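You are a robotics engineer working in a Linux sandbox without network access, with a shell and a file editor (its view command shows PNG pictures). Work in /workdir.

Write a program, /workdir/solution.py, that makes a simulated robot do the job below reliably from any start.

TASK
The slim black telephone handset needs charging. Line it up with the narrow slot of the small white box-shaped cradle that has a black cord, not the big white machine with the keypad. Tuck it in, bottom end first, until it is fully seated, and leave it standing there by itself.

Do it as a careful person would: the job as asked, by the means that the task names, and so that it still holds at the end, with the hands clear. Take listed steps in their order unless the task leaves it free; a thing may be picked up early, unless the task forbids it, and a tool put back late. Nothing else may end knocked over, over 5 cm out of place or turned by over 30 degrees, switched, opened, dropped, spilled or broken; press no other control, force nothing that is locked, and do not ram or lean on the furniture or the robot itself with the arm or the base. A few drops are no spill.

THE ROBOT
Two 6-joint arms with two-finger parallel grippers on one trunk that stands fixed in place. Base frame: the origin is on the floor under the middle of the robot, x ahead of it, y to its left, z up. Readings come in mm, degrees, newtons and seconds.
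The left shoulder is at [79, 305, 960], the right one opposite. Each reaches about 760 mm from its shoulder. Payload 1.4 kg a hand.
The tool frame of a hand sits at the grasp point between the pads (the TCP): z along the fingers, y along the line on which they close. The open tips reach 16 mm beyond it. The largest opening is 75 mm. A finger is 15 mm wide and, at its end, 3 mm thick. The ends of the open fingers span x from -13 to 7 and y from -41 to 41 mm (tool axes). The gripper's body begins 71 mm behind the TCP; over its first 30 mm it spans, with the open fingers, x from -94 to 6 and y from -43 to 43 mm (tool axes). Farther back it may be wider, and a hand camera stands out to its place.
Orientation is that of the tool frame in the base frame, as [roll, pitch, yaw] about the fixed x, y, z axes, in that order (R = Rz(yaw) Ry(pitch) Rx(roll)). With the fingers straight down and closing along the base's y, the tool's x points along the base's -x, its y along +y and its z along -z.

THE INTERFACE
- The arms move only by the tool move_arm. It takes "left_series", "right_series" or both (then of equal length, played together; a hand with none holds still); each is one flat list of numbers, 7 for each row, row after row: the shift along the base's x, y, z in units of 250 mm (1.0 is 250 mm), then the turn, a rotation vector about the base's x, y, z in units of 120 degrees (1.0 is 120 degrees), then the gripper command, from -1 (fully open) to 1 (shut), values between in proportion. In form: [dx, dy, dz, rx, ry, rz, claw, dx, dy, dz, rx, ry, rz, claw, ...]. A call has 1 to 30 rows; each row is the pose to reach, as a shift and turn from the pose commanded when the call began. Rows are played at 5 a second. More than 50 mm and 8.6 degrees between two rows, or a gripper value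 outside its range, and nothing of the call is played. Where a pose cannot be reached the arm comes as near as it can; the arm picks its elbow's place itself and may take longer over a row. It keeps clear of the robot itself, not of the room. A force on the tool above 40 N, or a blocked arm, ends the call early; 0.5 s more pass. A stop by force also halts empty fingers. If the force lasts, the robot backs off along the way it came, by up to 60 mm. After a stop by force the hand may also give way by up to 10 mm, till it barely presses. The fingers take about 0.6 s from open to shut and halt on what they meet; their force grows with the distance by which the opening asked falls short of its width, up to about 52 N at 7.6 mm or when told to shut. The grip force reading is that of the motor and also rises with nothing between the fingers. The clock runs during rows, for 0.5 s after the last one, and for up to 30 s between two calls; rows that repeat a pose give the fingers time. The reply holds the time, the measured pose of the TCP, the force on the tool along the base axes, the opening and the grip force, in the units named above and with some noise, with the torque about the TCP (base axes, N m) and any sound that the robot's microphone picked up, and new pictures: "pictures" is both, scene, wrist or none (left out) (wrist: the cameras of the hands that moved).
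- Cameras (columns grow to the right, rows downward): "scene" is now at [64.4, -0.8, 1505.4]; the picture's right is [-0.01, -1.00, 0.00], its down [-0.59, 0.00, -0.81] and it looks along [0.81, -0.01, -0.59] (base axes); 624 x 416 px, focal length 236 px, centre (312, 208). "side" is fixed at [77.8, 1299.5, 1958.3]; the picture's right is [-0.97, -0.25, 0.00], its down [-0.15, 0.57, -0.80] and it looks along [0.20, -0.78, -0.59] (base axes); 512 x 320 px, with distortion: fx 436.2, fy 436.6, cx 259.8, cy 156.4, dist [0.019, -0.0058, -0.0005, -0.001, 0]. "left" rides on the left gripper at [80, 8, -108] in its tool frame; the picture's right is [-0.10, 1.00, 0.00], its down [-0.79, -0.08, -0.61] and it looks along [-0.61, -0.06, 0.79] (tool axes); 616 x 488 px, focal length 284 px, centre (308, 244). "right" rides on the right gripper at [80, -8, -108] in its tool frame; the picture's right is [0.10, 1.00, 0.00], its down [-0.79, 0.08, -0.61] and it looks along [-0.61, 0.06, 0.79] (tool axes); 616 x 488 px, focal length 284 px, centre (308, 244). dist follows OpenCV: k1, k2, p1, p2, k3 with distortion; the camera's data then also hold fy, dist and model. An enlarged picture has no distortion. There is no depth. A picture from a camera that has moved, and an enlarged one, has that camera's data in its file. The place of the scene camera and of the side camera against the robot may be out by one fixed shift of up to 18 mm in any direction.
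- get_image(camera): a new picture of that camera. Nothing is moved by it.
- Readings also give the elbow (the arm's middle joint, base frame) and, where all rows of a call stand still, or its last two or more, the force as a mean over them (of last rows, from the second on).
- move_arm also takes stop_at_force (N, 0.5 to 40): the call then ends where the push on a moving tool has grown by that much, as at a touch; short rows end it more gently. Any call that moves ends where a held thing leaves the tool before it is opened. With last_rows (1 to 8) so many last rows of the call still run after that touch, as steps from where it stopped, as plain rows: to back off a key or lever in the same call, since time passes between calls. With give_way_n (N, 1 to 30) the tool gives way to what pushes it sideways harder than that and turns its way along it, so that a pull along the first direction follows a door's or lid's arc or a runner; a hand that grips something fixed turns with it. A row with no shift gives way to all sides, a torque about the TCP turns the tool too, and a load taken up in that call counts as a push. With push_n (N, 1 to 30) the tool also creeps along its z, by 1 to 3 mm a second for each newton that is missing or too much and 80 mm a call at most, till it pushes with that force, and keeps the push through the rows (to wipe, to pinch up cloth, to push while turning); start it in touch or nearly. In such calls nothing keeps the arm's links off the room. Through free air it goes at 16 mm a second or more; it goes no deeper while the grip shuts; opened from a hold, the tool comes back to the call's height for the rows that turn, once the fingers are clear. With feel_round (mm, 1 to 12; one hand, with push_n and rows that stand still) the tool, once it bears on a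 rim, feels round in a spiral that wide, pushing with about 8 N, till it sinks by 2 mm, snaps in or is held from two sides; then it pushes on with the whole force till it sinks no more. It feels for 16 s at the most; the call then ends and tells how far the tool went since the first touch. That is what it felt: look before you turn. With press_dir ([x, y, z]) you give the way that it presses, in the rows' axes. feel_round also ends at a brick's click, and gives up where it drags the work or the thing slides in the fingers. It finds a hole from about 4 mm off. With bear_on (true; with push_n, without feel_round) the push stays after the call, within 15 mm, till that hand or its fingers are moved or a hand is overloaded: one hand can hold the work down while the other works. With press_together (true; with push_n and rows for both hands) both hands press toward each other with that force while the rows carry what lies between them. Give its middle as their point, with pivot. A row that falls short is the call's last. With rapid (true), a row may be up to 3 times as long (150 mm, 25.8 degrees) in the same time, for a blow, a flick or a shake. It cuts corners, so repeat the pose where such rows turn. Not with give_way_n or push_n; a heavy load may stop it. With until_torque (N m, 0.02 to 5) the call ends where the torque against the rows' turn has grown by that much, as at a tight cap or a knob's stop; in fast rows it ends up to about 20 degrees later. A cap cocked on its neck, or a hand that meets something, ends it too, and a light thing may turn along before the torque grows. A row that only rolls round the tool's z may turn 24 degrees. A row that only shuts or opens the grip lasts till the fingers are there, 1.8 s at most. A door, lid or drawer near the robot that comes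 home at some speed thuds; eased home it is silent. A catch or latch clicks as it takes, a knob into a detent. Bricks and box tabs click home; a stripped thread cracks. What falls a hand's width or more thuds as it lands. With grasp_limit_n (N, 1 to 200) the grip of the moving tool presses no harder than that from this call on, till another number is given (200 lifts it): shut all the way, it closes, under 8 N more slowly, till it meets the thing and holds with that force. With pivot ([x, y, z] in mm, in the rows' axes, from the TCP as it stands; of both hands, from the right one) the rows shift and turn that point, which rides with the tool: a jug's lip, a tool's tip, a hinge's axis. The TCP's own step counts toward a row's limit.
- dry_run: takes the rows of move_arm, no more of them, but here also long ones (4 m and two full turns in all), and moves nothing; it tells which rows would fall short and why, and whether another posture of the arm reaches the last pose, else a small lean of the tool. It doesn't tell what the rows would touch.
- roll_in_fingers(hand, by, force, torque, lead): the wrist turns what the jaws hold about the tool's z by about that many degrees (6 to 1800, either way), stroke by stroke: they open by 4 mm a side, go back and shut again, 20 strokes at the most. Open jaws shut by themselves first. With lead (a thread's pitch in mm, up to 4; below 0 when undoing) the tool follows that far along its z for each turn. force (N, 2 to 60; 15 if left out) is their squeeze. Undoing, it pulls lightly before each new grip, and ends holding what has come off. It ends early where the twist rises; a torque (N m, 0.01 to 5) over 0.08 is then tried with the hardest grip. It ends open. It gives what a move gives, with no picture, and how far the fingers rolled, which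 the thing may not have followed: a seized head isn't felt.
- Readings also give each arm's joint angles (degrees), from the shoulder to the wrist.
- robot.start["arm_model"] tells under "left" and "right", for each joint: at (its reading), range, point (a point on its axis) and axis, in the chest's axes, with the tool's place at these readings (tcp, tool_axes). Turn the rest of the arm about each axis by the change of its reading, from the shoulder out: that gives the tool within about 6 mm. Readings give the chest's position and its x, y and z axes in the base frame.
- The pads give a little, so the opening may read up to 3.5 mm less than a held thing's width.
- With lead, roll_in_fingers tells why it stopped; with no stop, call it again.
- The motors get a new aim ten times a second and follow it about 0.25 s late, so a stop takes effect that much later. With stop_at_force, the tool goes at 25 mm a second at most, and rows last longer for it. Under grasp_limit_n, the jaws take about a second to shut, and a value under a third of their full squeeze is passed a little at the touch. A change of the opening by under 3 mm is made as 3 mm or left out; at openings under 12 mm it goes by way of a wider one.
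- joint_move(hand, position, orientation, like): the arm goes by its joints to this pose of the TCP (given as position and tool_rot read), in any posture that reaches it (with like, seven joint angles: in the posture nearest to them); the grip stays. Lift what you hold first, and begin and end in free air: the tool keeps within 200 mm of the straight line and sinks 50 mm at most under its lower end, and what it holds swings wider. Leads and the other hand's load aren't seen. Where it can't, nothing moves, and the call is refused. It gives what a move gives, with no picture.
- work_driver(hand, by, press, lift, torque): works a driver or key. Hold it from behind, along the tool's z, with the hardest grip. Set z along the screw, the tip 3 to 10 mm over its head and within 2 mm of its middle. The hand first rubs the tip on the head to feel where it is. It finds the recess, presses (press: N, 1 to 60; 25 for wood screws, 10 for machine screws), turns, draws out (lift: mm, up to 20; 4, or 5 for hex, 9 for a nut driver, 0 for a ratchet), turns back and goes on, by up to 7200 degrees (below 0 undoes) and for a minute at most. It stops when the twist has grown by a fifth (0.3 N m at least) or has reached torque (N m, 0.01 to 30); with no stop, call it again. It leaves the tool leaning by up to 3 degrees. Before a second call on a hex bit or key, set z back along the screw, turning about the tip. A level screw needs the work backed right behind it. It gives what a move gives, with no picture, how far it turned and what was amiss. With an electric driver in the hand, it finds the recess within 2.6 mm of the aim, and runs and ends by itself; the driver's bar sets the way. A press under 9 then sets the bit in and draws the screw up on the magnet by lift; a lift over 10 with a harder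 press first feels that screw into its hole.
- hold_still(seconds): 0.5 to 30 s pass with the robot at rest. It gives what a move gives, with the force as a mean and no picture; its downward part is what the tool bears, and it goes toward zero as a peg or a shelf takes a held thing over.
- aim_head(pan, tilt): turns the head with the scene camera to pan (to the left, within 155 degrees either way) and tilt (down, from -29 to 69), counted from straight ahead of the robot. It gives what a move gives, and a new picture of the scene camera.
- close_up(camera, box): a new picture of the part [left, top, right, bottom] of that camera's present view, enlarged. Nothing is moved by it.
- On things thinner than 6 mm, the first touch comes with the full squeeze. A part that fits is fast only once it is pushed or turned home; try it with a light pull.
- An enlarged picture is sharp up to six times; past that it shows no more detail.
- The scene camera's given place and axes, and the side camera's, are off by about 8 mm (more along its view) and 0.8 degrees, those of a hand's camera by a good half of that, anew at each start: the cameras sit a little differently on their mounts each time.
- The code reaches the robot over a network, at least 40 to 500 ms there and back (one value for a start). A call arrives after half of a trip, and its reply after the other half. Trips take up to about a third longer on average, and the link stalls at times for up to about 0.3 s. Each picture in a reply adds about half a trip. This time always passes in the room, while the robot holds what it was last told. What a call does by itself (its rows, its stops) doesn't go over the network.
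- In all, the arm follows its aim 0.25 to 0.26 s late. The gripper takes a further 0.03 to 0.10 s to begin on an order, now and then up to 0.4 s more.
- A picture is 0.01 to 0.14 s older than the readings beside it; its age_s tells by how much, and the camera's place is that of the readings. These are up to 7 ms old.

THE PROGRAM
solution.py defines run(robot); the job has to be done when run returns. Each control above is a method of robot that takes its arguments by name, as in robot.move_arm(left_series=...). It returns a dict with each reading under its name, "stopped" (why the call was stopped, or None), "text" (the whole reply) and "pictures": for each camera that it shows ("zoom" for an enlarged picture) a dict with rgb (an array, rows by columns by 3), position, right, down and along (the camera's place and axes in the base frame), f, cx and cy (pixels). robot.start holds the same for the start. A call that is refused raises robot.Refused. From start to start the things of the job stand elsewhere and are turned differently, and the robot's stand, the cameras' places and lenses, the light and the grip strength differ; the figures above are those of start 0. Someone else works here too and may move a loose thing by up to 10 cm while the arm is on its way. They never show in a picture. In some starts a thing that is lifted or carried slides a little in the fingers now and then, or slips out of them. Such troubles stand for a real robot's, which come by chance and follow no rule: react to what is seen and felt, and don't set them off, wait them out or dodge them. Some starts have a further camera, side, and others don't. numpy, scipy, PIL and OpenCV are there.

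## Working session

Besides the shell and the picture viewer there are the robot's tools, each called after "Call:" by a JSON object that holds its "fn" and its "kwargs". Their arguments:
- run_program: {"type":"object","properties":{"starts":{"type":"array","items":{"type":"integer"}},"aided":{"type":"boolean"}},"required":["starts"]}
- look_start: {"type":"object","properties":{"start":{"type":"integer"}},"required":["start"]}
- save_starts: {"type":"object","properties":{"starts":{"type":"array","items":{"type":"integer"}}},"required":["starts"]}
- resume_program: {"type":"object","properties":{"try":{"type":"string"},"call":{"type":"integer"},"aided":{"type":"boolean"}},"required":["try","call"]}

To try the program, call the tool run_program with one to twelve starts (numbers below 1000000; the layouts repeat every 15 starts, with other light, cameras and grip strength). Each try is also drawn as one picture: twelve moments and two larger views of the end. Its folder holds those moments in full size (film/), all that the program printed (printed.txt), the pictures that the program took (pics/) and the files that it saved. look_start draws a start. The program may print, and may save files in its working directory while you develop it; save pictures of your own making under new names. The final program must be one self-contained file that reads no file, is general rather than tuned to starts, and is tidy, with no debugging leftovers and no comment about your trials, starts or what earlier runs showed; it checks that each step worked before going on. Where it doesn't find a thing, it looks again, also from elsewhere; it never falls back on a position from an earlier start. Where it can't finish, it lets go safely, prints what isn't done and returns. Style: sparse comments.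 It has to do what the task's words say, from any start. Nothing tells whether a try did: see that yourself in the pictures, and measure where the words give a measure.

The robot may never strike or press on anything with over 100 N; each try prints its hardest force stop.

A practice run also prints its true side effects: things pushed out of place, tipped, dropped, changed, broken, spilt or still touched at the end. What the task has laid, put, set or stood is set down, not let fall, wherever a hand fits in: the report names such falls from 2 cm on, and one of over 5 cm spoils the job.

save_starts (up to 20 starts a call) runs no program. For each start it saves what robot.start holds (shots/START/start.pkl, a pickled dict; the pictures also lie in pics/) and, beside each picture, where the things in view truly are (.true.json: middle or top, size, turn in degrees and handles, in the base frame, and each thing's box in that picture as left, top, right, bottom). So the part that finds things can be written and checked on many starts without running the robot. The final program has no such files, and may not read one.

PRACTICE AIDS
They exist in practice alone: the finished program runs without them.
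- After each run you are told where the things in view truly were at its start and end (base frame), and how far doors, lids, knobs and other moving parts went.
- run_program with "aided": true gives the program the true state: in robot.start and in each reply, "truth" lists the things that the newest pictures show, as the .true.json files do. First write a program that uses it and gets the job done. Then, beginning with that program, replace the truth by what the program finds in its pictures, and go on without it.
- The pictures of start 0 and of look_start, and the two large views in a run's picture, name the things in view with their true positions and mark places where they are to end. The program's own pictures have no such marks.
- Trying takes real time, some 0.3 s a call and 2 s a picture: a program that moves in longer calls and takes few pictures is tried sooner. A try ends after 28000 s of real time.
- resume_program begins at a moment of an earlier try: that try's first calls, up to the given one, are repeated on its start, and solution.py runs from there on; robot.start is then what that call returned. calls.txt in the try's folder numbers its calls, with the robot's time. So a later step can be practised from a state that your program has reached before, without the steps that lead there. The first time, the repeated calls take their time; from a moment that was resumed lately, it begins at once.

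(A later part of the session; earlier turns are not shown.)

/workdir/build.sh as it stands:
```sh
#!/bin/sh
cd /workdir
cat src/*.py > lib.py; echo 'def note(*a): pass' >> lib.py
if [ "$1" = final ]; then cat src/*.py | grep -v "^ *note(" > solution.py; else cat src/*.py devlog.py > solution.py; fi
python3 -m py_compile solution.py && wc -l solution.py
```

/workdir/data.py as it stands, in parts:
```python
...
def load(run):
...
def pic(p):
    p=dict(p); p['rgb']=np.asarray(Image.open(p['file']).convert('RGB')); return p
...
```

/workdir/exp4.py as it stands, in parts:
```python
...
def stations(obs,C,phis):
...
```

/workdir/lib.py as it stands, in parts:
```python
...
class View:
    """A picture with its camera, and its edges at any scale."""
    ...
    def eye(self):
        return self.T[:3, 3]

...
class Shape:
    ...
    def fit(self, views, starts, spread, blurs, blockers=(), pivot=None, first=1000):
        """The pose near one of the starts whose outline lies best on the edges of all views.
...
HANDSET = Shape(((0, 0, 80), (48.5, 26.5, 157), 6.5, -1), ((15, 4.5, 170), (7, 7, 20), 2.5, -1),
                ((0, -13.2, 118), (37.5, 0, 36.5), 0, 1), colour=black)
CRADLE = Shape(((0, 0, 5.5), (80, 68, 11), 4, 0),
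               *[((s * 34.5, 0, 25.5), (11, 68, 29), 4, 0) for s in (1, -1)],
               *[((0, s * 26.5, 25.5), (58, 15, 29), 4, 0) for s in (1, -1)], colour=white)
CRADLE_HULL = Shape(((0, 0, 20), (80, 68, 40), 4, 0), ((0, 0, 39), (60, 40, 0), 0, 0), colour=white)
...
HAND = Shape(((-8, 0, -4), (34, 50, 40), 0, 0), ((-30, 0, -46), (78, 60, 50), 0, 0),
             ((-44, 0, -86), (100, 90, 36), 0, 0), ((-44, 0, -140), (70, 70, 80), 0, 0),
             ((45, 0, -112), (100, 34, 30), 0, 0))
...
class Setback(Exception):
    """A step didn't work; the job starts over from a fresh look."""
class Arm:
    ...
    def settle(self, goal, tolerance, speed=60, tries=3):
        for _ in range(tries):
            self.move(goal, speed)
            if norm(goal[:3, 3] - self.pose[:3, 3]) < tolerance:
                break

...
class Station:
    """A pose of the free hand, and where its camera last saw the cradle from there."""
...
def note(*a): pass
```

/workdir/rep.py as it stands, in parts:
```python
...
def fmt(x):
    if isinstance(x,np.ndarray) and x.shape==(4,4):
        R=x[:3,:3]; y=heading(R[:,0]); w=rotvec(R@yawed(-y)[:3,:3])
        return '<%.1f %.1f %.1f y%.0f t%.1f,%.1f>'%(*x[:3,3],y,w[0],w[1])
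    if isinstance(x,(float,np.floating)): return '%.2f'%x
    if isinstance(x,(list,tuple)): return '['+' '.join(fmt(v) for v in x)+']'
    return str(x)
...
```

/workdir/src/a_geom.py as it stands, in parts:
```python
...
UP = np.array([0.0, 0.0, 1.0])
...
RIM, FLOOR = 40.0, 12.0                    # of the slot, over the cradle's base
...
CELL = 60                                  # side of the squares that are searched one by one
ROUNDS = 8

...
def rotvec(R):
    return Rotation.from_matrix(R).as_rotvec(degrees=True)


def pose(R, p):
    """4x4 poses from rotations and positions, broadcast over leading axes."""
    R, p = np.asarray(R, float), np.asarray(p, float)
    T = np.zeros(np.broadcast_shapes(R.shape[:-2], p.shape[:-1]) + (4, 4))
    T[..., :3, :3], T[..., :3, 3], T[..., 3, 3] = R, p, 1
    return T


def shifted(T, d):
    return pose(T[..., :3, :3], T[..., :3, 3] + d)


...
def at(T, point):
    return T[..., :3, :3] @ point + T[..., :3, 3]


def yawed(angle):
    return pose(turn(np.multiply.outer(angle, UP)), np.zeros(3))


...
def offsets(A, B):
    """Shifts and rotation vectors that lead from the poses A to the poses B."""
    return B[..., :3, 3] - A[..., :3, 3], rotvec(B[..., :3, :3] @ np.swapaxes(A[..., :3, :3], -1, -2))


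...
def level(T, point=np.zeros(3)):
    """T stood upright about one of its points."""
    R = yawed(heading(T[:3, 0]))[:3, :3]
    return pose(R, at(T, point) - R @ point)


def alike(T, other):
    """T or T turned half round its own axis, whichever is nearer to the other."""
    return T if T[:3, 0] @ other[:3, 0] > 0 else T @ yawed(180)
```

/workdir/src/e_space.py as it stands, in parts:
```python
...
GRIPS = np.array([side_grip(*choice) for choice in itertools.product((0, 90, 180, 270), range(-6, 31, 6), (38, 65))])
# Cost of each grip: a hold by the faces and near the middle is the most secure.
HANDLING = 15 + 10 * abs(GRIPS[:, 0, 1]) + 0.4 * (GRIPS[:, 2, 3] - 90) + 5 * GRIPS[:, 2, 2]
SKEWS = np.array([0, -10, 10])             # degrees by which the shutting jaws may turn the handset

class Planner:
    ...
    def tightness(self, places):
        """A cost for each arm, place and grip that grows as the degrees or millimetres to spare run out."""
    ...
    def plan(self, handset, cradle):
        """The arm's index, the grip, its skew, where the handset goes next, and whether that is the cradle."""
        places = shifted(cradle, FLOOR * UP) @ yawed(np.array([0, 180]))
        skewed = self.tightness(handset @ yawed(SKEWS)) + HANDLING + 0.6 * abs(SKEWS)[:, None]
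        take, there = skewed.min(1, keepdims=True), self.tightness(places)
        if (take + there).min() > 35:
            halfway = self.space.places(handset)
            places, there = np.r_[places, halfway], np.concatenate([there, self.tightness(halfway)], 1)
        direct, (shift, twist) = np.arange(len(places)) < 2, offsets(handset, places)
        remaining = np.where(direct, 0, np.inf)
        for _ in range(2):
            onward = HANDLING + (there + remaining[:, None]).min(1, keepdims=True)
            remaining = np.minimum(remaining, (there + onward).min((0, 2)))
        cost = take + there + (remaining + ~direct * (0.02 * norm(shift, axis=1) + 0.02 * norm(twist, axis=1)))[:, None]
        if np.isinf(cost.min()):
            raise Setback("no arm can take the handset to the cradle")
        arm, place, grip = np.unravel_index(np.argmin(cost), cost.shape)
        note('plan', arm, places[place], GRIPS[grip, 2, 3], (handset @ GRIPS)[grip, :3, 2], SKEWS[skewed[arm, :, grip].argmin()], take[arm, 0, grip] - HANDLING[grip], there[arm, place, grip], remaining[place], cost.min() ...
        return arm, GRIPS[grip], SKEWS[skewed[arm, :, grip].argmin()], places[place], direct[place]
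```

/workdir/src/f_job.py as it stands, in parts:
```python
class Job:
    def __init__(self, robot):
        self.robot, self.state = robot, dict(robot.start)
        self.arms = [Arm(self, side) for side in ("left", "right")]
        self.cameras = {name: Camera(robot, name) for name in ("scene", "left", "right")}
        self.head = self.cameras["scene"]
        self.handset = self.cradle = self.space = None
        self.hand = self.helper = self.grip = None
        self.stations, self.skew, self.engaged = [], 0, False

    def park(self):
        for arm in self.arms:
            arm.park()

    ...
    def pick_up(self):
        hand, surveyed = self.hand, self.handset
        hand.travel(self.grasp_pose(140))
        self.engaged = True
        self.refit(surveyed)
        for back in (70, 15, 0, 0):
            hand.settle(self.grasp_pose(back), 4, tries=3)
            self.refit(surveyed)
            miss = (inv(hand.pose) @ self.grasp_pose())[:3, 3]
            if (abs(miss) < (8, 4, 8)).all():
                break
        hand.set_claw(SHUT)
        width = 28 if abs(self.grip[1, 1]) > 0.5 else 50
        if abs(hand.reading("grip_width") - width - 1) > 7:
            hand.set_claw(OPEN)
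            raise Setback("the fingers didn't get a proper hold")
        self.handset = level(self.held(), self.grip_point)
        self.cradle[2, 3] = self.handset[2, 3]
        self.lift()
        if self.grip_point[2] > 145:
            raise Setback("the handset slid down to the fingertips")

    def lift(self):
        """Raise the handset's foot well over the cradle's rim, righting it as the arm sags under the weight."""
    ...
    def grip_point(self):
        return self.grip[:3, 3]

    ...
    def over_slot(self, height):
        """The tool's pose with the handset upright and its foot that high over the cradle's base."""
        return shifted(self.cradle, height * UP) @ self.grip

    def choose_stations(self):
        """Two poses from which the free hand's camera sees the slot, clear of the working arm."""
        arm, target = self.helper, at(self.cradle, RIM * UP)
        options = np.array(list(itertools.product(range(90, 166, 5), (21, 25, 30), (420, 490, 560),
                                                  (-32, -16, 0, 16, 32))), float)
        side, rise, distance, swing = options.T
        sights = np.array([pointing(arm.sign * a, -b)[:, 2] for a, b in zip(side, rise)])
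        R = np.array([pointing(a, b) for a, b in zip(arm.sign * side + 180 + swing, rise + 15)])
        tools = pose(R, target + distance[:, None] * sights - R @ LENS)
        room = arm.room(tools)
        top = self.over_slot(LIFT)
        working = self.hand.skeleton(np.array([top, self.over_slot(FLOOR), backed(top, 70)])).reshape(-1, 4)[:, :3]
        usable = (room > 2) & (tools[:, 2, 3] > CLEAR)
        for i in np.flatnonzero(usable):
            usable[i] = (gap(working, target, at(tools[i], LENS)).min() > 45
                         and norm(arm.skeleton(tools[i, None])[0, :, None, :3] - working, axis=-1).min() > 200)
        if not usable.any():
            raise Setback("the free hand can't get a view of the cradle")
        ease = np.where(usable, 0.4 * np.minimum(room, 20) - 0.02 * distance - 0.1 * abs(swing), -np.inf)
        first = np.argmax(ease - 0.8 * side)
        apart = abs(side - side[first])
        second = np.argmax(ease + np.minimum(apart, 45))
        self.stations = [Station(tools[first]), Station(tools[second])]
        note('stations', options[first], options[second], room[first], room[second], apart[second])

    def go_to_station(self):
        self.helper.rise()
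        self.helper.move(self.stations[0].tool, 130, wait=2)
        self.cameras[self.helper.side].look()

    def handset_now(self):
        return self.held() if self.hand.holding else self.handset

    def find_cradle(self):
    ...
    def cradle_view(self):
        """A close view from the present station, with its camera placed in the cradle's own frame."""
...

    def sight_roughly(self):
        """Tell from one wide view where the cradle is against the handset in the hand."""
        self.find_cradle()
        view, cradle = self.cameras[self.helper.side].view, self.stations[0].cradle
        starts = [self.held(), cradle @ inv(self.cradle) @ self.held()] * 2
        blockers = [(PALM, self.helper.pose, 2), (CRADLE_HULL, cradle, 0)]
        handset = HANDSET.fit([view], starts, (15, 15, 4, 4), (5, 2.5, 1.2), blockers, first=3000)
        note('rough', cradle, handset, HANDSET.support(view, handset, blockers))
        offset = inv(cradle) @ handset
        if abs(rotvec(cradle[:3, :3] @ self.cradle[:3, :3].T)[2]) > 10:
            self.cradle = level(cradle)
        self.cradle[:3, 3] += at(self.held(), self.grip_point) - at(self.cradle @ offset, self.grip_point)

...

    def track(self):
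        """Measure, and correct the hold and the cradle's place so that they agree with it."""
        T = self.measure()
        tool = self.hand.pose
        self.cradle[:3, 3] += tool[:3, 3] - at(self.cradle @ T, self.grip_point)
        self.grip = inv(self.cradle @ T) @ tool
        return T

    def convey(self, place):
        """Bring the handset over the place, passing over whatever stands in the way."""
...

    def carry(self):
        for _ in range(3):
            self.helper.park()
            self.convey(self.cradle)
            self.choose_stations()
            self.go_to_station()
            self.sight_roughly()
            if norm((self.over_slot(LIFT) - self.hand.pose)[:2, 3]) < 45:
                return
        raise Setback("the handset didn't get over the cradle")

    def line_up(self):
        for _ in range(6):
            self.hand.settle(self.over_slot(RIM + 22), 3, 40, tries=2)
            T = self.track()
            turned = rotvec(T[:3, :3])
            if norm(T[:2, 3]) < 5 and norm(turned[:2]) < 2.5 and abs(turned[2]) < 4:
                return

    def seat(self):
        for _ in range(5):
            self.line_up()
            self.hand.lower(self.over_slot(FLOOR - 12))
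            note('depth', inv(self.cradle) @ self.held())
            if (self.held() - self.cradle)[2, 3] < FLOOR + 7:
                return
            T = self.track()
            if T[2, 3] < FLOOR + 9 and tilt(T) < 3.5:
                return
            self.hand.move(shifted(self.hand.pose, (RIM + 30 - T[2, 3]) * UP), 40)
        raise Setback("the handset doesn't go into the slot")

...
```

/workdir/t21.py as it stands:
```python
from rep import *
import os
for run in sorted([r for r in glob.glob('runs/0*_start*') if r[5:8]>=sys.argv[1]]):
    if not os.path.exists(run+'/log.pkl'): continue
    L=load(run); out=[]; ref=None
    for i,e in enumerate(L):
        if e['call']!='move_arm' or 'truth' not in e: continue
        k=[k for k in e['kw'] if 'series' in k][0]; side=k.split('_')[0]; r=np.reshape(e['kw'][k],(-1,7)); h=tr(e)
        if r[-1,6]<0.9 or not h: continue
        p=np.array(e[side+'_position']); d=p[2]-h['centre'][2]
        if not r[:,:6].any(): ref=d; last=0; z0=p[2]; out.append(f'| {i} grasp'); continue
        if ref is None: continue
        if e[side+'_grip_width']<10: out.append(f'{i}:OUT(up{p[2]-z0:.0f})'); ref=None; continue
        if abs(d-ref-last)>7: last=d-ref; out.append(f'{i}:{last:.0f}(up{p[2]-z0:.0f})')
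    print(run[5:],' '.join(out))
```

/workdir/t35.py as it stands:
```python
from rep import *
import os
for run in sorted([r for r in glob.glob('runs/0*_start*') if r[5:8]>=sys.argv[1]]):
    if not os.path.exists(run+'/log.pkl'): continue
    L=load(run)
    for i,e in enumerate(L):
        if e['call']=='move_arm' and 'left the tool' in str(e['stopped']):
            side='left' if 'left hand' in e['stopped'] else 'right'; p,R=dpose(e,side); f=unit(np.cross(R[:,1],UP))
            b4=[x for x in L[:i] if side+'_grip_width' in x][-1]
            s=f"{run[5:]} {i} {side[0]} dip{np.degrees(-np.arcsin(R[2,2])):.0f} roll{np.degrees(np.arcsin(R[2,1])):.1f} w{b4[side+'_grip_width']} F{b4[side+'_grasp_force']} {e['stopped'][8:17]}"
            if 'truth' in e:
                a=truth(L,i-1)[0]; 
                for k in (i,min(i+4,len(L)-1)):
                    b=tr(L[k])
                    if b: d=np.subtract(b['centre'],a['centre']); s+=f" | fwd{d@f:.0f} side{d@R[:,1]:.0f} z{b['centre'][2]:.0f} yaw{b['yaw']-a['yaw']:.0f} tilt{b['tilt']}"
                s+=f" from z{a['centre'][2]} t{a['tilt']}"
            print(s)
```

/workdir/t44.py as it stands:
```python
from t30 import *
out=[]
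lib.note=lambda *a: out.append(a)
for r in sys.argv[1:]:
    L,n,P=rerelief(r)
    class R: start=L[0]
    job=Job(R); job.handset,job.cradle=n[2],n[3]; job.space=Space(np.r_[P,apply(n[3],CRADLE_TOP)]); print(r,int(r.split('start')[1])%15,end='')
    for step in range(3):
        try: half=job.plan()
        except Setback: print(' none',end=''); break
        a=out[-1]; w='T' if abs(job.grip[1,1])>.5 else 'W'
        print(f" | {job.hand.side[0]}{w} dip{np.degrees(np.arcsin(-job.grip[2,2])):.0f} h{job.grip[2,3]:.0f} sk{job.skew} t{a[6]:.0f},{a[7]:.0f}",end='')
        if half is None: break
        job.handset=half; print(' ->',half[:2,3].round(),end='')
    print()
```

View /tmp/m.png

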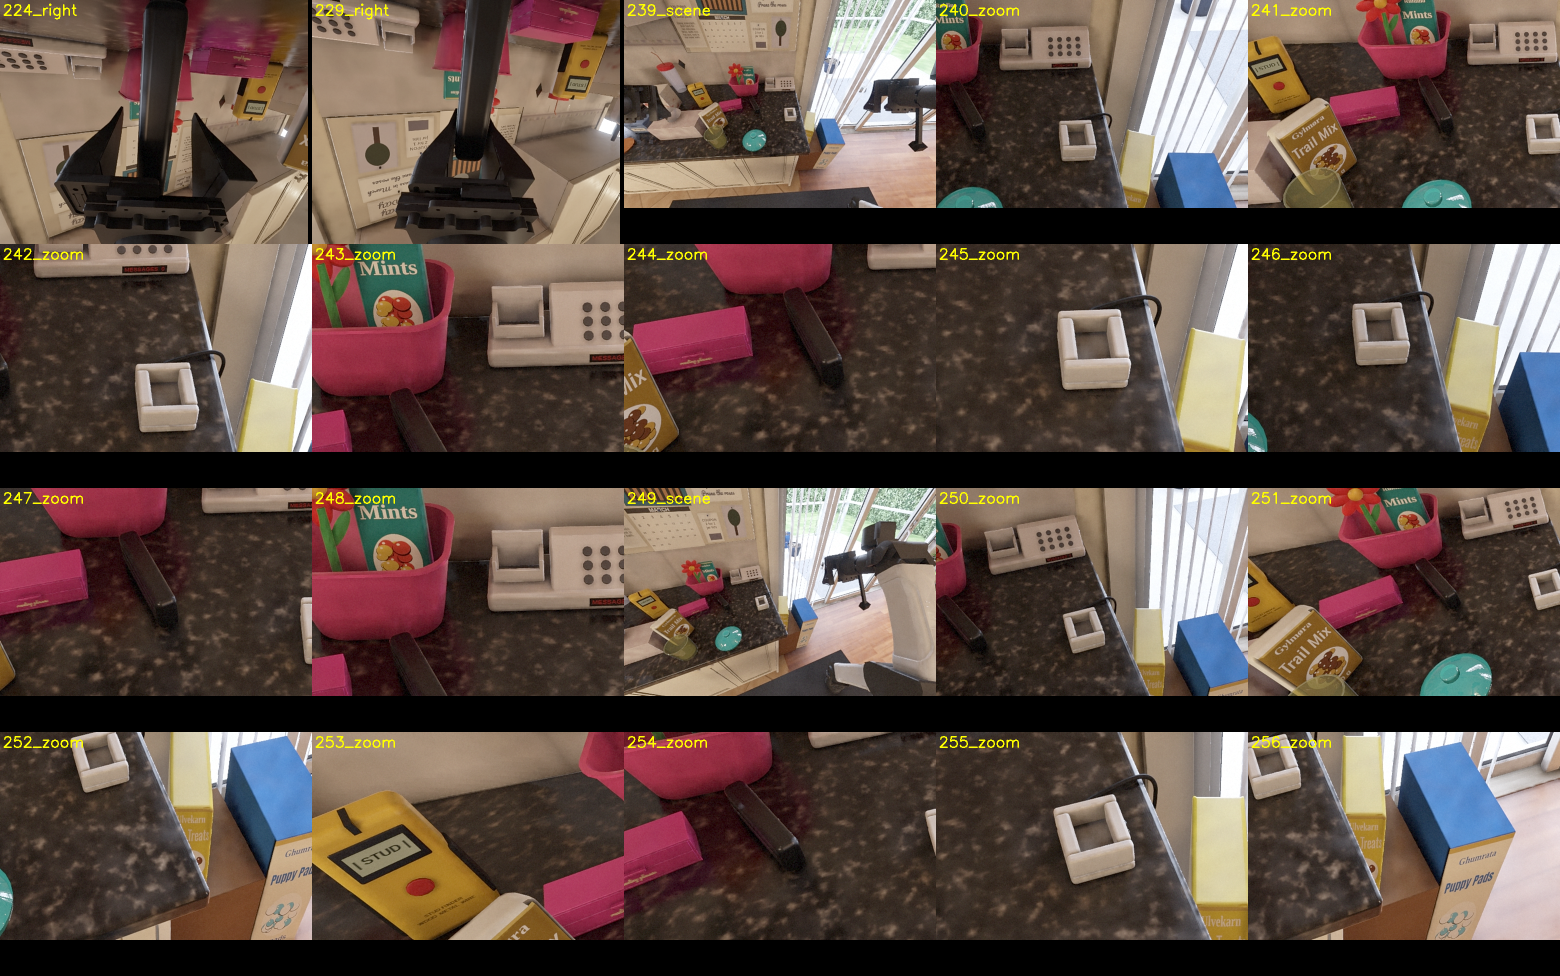

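```bash
cd /workdir && python3 t21.py 012 | grep ":" | cut -c1-170; python3 t35.py 012 | cut -c1-220
```

```text
012_start45 | 21 grasp 76:7(up47) | 108 grasp
012_start56 | 18 grasp 19:OUT(up80)
014_start56 | 24 grasp 25:OUT(up77) | 47 grasp 48:OUT(up76) | 72 grasp 169:10(up77) 187:18(up61) | 227 grasp 237:7(up69)
014_start65 | 30 grasp 34:10(up86)
014_start67 | 41 grasp | 78 grasp 79:OUT(up82)
014_start71 | 25 grasp 26:OUT(up80)
015_start103 | 23 grasp 24:30(up70)
015_start107 | 23 grasp 24:OUT(up60) | 47 grasp
017_start103 | 27 grasp 28:45(up74)
017_start203 | 26 grasp 27:OUT(up82) | 50 grasp 54:8(up109)
017_start45 | 25 grasp 26:33(up74) | 63 grasp 67:9(up91)
017_start56 | 24 grasp 26:183(up107) 27:OUT(up16)
017_start67 | 22 grasp 23:OUT(up83)
017_start71 | 25 grasp | 67 grasp 68:OUT(up73) | 94 grasp
018_start103 | 24 grasp 25:63(up63) | 58 grasp
018_start51 | 29 grasp 30:41(up70)
018_start52 | 25 grasp 26:84(up84) | 51 grasp
018_start56 | 25 grasp | 64 grasp 66:155(up101)
019_start45 | 25 grasp | 63 grasp | 94 grasp | 126 grasp | 159 grasp 161:32(up36)
019_start56 | 25 grasp 26:18(up18) 28:45(up85) | 71 grasp
019_start71 | 24 grasp | 65 grasp 66:16(up16)
020_start103 | 25 grasp 27:8(up36)
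020_start109 | 26 grasp 28:8(up31)
023_start302 | 24 grasp 26:35(up39)
023_start311 | 24 grasp 31:8(up37) | 64 grasp
012_start56 19 l dip5 roll-0.1 w27.6 F49.5 in row 8  | fwd13 side-11 z1005 yaw-16 tilt0 | fwd13 side-11 z1005 yaw-16 tilt0 from z1005.0 t0
014_start56 25 r dip6 roll-0.1 w49.9 F49.9 in row 8  | fwd9 side16 z1005 yaw21 tilt1 | fwd11 side16 z1005 yaw21 tilt0 from z1005.0 t1
014_start56 48 l dip30 roll0.2 w27.8 F49.4 in row 7  | fwd7 side9 z1005 yaw2 tilt1 | fwd7 side8 z1005 yaw2 tilt0 from z1005.0 t0
014_start67 79 l dip-0 roll-0.0 w50.1 F52.8 in row 8  | fwd85 side71 z961 yaw40 tilt70 | fwd85 side71 z961 yaw40 tilt70 from z1005.0 t1
014_start71 26 r dip-0 roll0.1 w50.0 F49.4 in row 8  | fwd77 side100 z929 yaw32 tilt90 | fwd77 side100 z929 yaw32 tilt90 from z1005.0 t1
015_start107 24 l dip14 roll-0.1 w27.5 F50.3 in row 8  | fwd-9 side-0 z1006 yaw-1 tilt2 | fwd-9 side3 z1005 yaw-1 tilt0 from z1005.0 t1
016_start203 25 l dip15 roll0.4 w27.4 F57.7 in row 8 
016_start208 28 r dip15 roll-0.1 w27.3 F53.6 in row 5 
017_start203 27 l dip12 roll0.2 w27.8 F16.4 in row 8  | fwd-15 side13 z1005 yaw-2 tilt1 | fwd-15 side12 z1005 yaw-2 tilt0 from z1006.0 t3
017_start56 26 r dip3 roll-0.6 w50.4 F15.2 in row 2  | fwd122 side100 z929 yaw37 tilt90 | fwd122 side100 z929 yaw37 tilt90 from z1069.0 t3
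017_start67 23 r dip0 roll0.4 w28.1 F15.7 in row 9  | fwd139 side-45 z929 yaw92 tilt90 | fwd139 side-45 z929 yaw92 tilt90 from z1005.0 t0
017_start71 68 l dip-0 roll-0.2 w27.8 F15.0 in row 7  | fwd-11 side-2 z1005 yaw0 tilt0 | fwd-11 side-2 z1005 yaw0 tilt0 from z1005.0 t0
018_start52 26 r dip-6 roll-0.0 w28.1 F14.9 in row 8  | fwd-4 side9 z1005 yaw-4 tilt0 | fwd-4 side9 z1005 yaw-4 tilt0 from z1005.0 t1
018_start56 66 l dip3 roll0.9 w28.1 F14.9 in row 2  | fwd146 side6 z951 yaw-177 tilt98 | fwd147 side4 z940 yaw-268 tilt90 from z1067.0 t3
```

```bash
cd /workdir && cp -r src old/src_v3 && python3 - <<'E'
p='src/f_job.py'; s=open(p).read()
a=s.index('    def sight_roughly'); b=s.index('    def track(self)')
s=s[:a]+'''    def fit_handset(self, views, guess, spread, blurs):
        """The handset's pose near the guess, in the cradle's frame, and how well each view bears it out."""
        blockers = [(CRADLE_HULL if guess[2, 3] < RIM - 5 else CRADLE, np.eye(4), 0),
                    (HAND, guess @ inv(self.handset_now()) @ self.hand.pose, 3)]
        T = HANDSET.fit(views, [guess, guess @ yawed(180)], spread, blurs, blockers, first=3000)
        return alike(T, guess), [HANDSET.support(view, T, blockers) for view in views]

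    def measure(self):
        """The handset's pose in the cradle's frame, from two sides."""
        views = [self.cradle_view()]
        self.stations.reverse()
        self.go_to_station()
        views.append(self.cradle_view())
        guess, close = inv(self.cradle) @ self.handset_now(), ((5, 5, 3, 2.5), (3, 1.5, 0.7))
        T, support = self.fit_handset(views, guess, *close)
        for cradle in (self.cradle, *(station.cradle for station in self.stations)):
            if min(support) > 0.85:
                break
            start = pose(guess[:3, :3], at(inv(cradle), self.handset_now()[:3, 3]))
            rough, _ = self.fit_handset(views, start, (18, 18, 2, 1.5), (5, 2.5, 1.5))
            T, support = max((T, support), self.fit_handset(views, rough, *close), key=lambda item: sum(item[1]))
        note('measure', T, guess, support)
        if np.mean(support) < 0.7:
            raise Setback("the handset can't be made out over the cradle")
        return T

'''+s[b:]
a=s.index('    def carry(self)'); b=s.index('    def seat(self)')
s=s[:a]+'''    def carry(self):
        """Bring the handset over the cradle, following the cradle if it has been moved."""
        for _ in range(3):
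            self.helper.park()
            self.convey(self.cradle)
            self.choose_stations()
            self.go_to_station()
            self.find_cradle()
            seen = self.stations[0].cradle
            shift, twist = offsets(self.cradle, seen)
            if norm(shift[:2]) < 50 and abs(twist[2]) < 10:
                self.track()
                return
            self.cradle = shifted(level(seen), -shift[2] * UP)
        raise Setback("the handset didn't get over the cradle")

    def line_up(self):
        for leeway in (1, 1, 1, 1.2, 1.4, 1.6):
            self.hand.settle(self.over_slot(RIM + 22), 3, 40, tries=2)
            T = self.track()
            turned = rotvec(T[:3, :3])
            if max(norm(T[:2, 3]) / 5, norm(turned[:2]) / 2.5, abs(turned[2]) / 4) < leeway:
                return
        raise Setback("the handset can't be lined up with the slot")

'''+s[b:]
s=s.replace('''        self.lift()
        if self.grip_point[2] > 145:
            raise Setback("the handset slid down to the fingertips")
''','''        limit = min(self.grip_point[2] + 20 + 10 * self.regrips, 145)
        self.lift()
        if self.grip_point[2] > limit:
            self.regrips += 1
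            raise Setback("the handset slid down in the fingers")
''')
s=s.replace("self.stations, self.skew, self.engaged = [], 0, False","self.stations, self.skew, self.regrips, self.engaged = [], 0, 0, False")
open(p,'w').write(s)
p='src/a_geom.py'; s=open(p).read(); s=s.replace('ROUNDS = 8','ROUNDS = 10'); open(p,'w').write(s)
E
./build.sh; cat > t47.py <<'E'
from rep import *
import glob,time
rng=np.random.default_rng(int(sys.argv[1])); out=[]
lib.note=lambda *a: out.append(a)
class H:
    holding=True
for r in sorted(glob.glob('runs/01[89]_*')+glob.glob('runs/02[13]_*'))[int(sys.argv[1])%2::2]:
    L=load(r); N=pickle.load(open(r+'/notes.pkl','rb'))
    ms=[k for k,n in enumerate(N) if n[1]=='measure']
    if not ms: continue
    k=ms[0]; n=N[k]; cv=[m for m in N[:k] if m[1]=='cradle_view']; pick=[[m for m in cv if m[0]<n[0]-1][-1],cv[-1]]
    views=[]
    for m in pick:
        v=View(pic(L[m[0]]['pictures']['zoom'])); v.T=inv(m[3])@v.T; views.append(v)
    side='left' if pick[0][2]=='right' else 'right'
    e=[e for e in L[:n[0]] if side+'_position' in e][-1]; p,R=dpose(e,side); tool=pose(R,p)
    class Rb: start=L[0]
    job=Job(Rb); job.hand=H(); job.hand.pose=tool
    held=[m for m in N[:k] if m[1]=='rough'][-1]; 
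    # believed hold: upright under the tool, at the measured grip height
    Ttrue=n[2]; gz=[m for m in N[:k] if m[1]=='hold'][-1]; gh=(inv(gz[2])@dpose and 0) if False else None
    prev=[e for e in L[:gz[0]] if side+'_position' in e][-1]; h=prev[side+'_position'][2]-gz[2][2,3]
    Hrob=pose(alike(level(gz[2]),level(pick[0][3]@Ttrue))[:3,:3],p-h*UP); job.grip=inv(Hrob)@tool
    err=np.r_[rng.uniform(-33,33,2),rng.uniform(-40,25)]
    job.cradle=Hrob@inv(shifted(level(n[3]),Ttrue[:3,3]-n[3][:3,3]+err))
    job.stations=[Station(None),Station(None)]
    for s,m in zip(job.stations,pick): s.cradle=m[3]
    it=iter(views); job.cradle_view=lambda: next(it); job.go_to_station=lambda: None
    t=time.time()
    try: T=job.measure(); print(r[5:],err,'->',T[:3,3]-Ttrue[:3,3],rotvec(T[:3,:3]@alike(Ttrue,T)[:3,:3].T),fmt(out[-1][3]),fmt(n[4]),'%.0fs'%(time.time()-t))
    except Setback: print(r[5:],err,'FAIL',fmt(out[-1][3]))
E
(python3 t47.py 0 > /tmp/a.txt 2>&1 &) ; python3 t47.py 1 > /tmp/b.txt 2>&1; sleep 15; cat /tmp/a.txt /tmp/b.txt
```

```text
1089 solution.py
018_start103 [  9.  -15.2 -37.3] -> [ 0.2  0.1 -0.1] [ 0.  -0.2  0. ] [0.86 0.87] [0.92 1.00] 3s
018_start203 [-31.9  20.7  19.3] -> [-0.9  1.4 -0.9] [0.8 3.8 1.4] [0.72 0.71] [1.00 0.98] 4s
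018_start45 [ 7.  15.1 -4.7] -> [ 0.   0.2 -0.2] [ 0.  -0.2 -0.1] [0.86 0.91] [0.93 0.99] 2s
018_start52 [ 28.7  20.8 -39.8] -> [-0.  0.  0.] [ 0.1  0.  -0.1] [0.97 1.00] [0.94 1.00] 2s
018_start67 [ 23.6 -30.8   7.4] -> [ 0.1 -0.3  0.1] [-0.3 -0.1  0.4] [0.91 0.98] [0.89 0.98] 3s
019_start108 [-21.4  24.   -4.8] -> [ 0.3 -0.2  0.2] [-0.2 -0.3 -0.2] [0.86 0.83] [0.94 0.98] 4s
019_start206 [-13.2  -5.1 -38.2] -> [ 0.1 -0.2  0. ] [-0.5 -0.2 -0.1] [0.88 0.85] [0.99 0.87] 4s
019_start52 [-24.8  11.3   2.1] -> [ 0.2 -0.4 -0.4] [-0.3 -0.1  0.3] [0.93 0.96] [0.95 1.00] 2s
019_start67 [ 7.6 -7.7 24.8] -> [ 0.3 -0.2 -0. ] [-0.7 -0.7 -0.6] [0.94 0.94] [0.92 0.96] 2s
021_start100 [31.7 12.2  2.3] -> [ 0.9 -0.9  0.3] [-0.8 -0.8 -0.3] [0.81 0.93] [0.97 0.99] 4s
021_start107 [ 12.4  -7.3 -31.2] -> [ 0.8  0.6 -0.7] [ 0.7 -0.9 -0.2] [0.83 0.74] [1.00 0.87] 4s
023_start311 [ 14.6   1.7 -19.8] -> [-0.   0.1  0. ] [ 0.2  0.1 -0.1] [0.95 1.00] [0.95 1.00] 2s
018_start202 [  0.8  29.7 -30.6] -> [-0. -0. -0.] [-0.  0. -0.] [0.87 1.00] [0.87 0.89] 3s
018_start35 [ 29.6 -12.4 -12.5] -> [0.1 0.1 0. ] [ 0.1 -0.2  0.1] [0.82 0.86] [1.00 1.00] 4s
018_start51 [21.6 -6.  -4.3] -> [ 0.1 -0.1  0. ] [-0.1 -0.   0.2] [1.00 1.00] [1.00 0.97] 2s
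018_start71 [-31.2  16.7  -5. ] -> [-0. -0.  0.] [-0.  -0.   0.2] [0.98 0.93] [0.98 0.93] 2s
019_start202 [-11.2  19.  -20.3] -> [-0.   0.6 -0. ] [0.7 0.3 0.3] [0.80 0.99] [0.80 0.99] 4s
019_start45 [ -3.1 -24.2 -13.8] -> [-0.2  0.3  0. ] [1.  0.5 0.5] [0.98 0.99] [0.98 0.91] 2s
019_start56 [-19.6 -15.7   8.8] -> [-0.2  0.2 -0.1] [ 0.2  0.2 -0.3] [0.85 0.86] [0.94 0.95] 4s
019_start71 [-14.5  -1.   23.7] -> [-0.3  0.9 -0.2] [1.8 0.7 0.6] [0.91 0.95] [0.99 0.92] 2s
021_start102 [30.5 14.8 -4.8] -> [0.1 0.1 0. ] [ 0.1 -0.1 -0. ] [0.90 0.84] [0.90 0.86] 4s
023_start302 [-14.7 -22.4  23. ] -> [ 0.2  0.4 -0.2] [ 0.4 -0.2  0.5] [0.76 0.88] [0.97 0.98] 4s
```

```bash
cd /workdir && python3 - <<'E'
p='src/e_space.py'; s=open(p).read()
s=s.replace('''# Cost of each grip: a hold by the faces and near the middle is the most secure.
HANDLING = 15 + 10 * abs(GRIPS[:, 0, 1]) + 0.4 * (GRIPS[:, 2, 3] - 90) + 5 * GRIPS[:, 2, 2]
''','''BY_EDGES = abs(GRIPS[:, 0, 1])
# Cost of each grip: a hold by the faces and near the middle is the most secure.
HANDLING = 15 + 10 * BY_EDGES + 0.4 * (GRIPS[:, 2, 3] - 90) + 5 * GRIPS[:, 2, 2]
''')
s=s.replace('''        skewed = self.tightness(handset @ yawed(SKEWS)) + HANDLING + 0.6 * abs(SKEWS)[:, None]
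        take, there = skewed.min(1, keepdims=True), self.tightness(places)
''','''        skewed = self.tightness(handset @ yawed(SKEWS)) + HANDLING + np.outer(abs(SKEWS), 0.6 + 0.6 * BY_EDGES)
        # Lining up with the slot takes more leeway, and a truer hold, than setting down does.
        take, there = skewed.min(1, keepdims=True), 2 * self.tightness(places) + 10 * BY_EDGES
''')
open(p,'w').write(s)
p='src/f_job.py'; s=open(p).read()
s=s.replace('''        ease = np.where(usable, 0.4 * np.minimum(room, 20) - 0.02 * distance - 0.1 * abs(swing), -np.inf)
''','''        edge_on = np.maximum(abs(sights @ self.cradle[:3, 0]) / norm(sights[:, :2], axis=1) - 0.92, 0)
        ease = 0.4 * np.minimum(room, 20) - 0.02 * distance - 0.1 * abs(swing) - 200 * edge_on
        ease[~usable] = -np.inf
''')
open(p,'w').write(s)
E
./build.sh; python3 t44.py $(ls runs | grep -E '^(016|018|019|023)_'); python3 t45.py | head -5
```

```text
1093 solution.py
016_start200 5 | rT dip12 h94 sk0 t9,0
016_start201 6 | rT dip18 h90 sk0 t0,1
016_start202 7 | rT dip6 h106 sk-10 t6,0
016_start203 8 | lT dip18 h90 sk0 t0,1
016_start204 9 | rT dip24 h106 sk0 t0,0
016_start205 10 | rT dip12 h94 sk0 t0,0
016_start206 11 | rW dip12 h94 sk0 t1,0 -> [455. -65.] | rT dip12 h94 sk0 t0,2
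016_start207 12 | rT dip18 h90 sk0 t0,1
016_start208 13 | rT dip18 h90 sk0 t0,1
016_start209 14 | rT dip18 h90 sk10 t6,1
016_start210 0 | rT dip18 h90 sk0 t0,1
016_start211 1 | lT dip12 h94 sk0 t0,0
018_start103 13 | rT dip18 h90 sk0 t0,1
018_start202 7 | rT dip6 h106 sk-10 t6,0
018_start203 8 | lT dip18 h90 sk0 t0,1
018_start35 5 | rT dip12 h94 sk0 t2,0
018_start45 0 | rT dip24 h106 sk0 t0,0
018_start51 6 | rT dip18 h90 sk0 t0,1
018_start52 7 | rT dip6 h106 sk-10 t10,0
018_start56 11 | rW dip12 h94 sk0 t0,0 -> [425.  -5.] | rT dip18 h90 sk0 t0,1
018_start67 7 | rT dip0 h118 sk-10 t6,0
018_start71 11 | lT dip24 h106 sk10 t9,0 -> [545.  25.] | rT dip18 h90 sk0 t0,1
019_start108 3 | rT dip12 h94 sk-10 t18,0
019_start202 7 | rT dip6 h106 sk-10 t6,0
019_start206 11 | rW dip12 h94 sk0 t0,0 -> [455. -65.] | rT dip12 h94 sk0 t0,1
019_start45 0 | rT dip18 h90 sk0 t0,1
019_start52 7 | rT dip6 h106 sk-10 t6,0
019_start56 11 | rW dip12 h94 sk0 t0,0 -> [425.  -5.] | rT dip18 h90 sk0 t0,1
019_start67 7 | rT dip0 h118 sk-10 t7,0
019_start71 11 | lT dip24 h106 sk10 t9,0 -> [545.  25.] | rT dip18 h90 sk0 t0,1
023_start302 2 | lT dip18 h90 sk0 t0,1
023_start311 11 | rW dip6 h106 sk0 t0,0 -> [425.  -5.] | rT dip18 h90 sk0 t0,1
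    locate scene True <583.4 166.5 906.2 y136 t-0.5,1.2> 0.91 1.00
    locate scene False <543.3 -95.1 906.5 y0 t0.8,-0.0> 0.95 0.97
    survey <583.1 166.4 915.0 y136 t0.0,0.0> <543.3 -95.1 915.0 y0 t0.0,0.0>
    plan 1 <455.0 -5.0 915.0 y90 t0.0,0.0> 106.27 [ 0.7  0.7 -0.1] 0 0.00 0.00 20.54 56.73
[[  0.  -1.   0. 455.]
```

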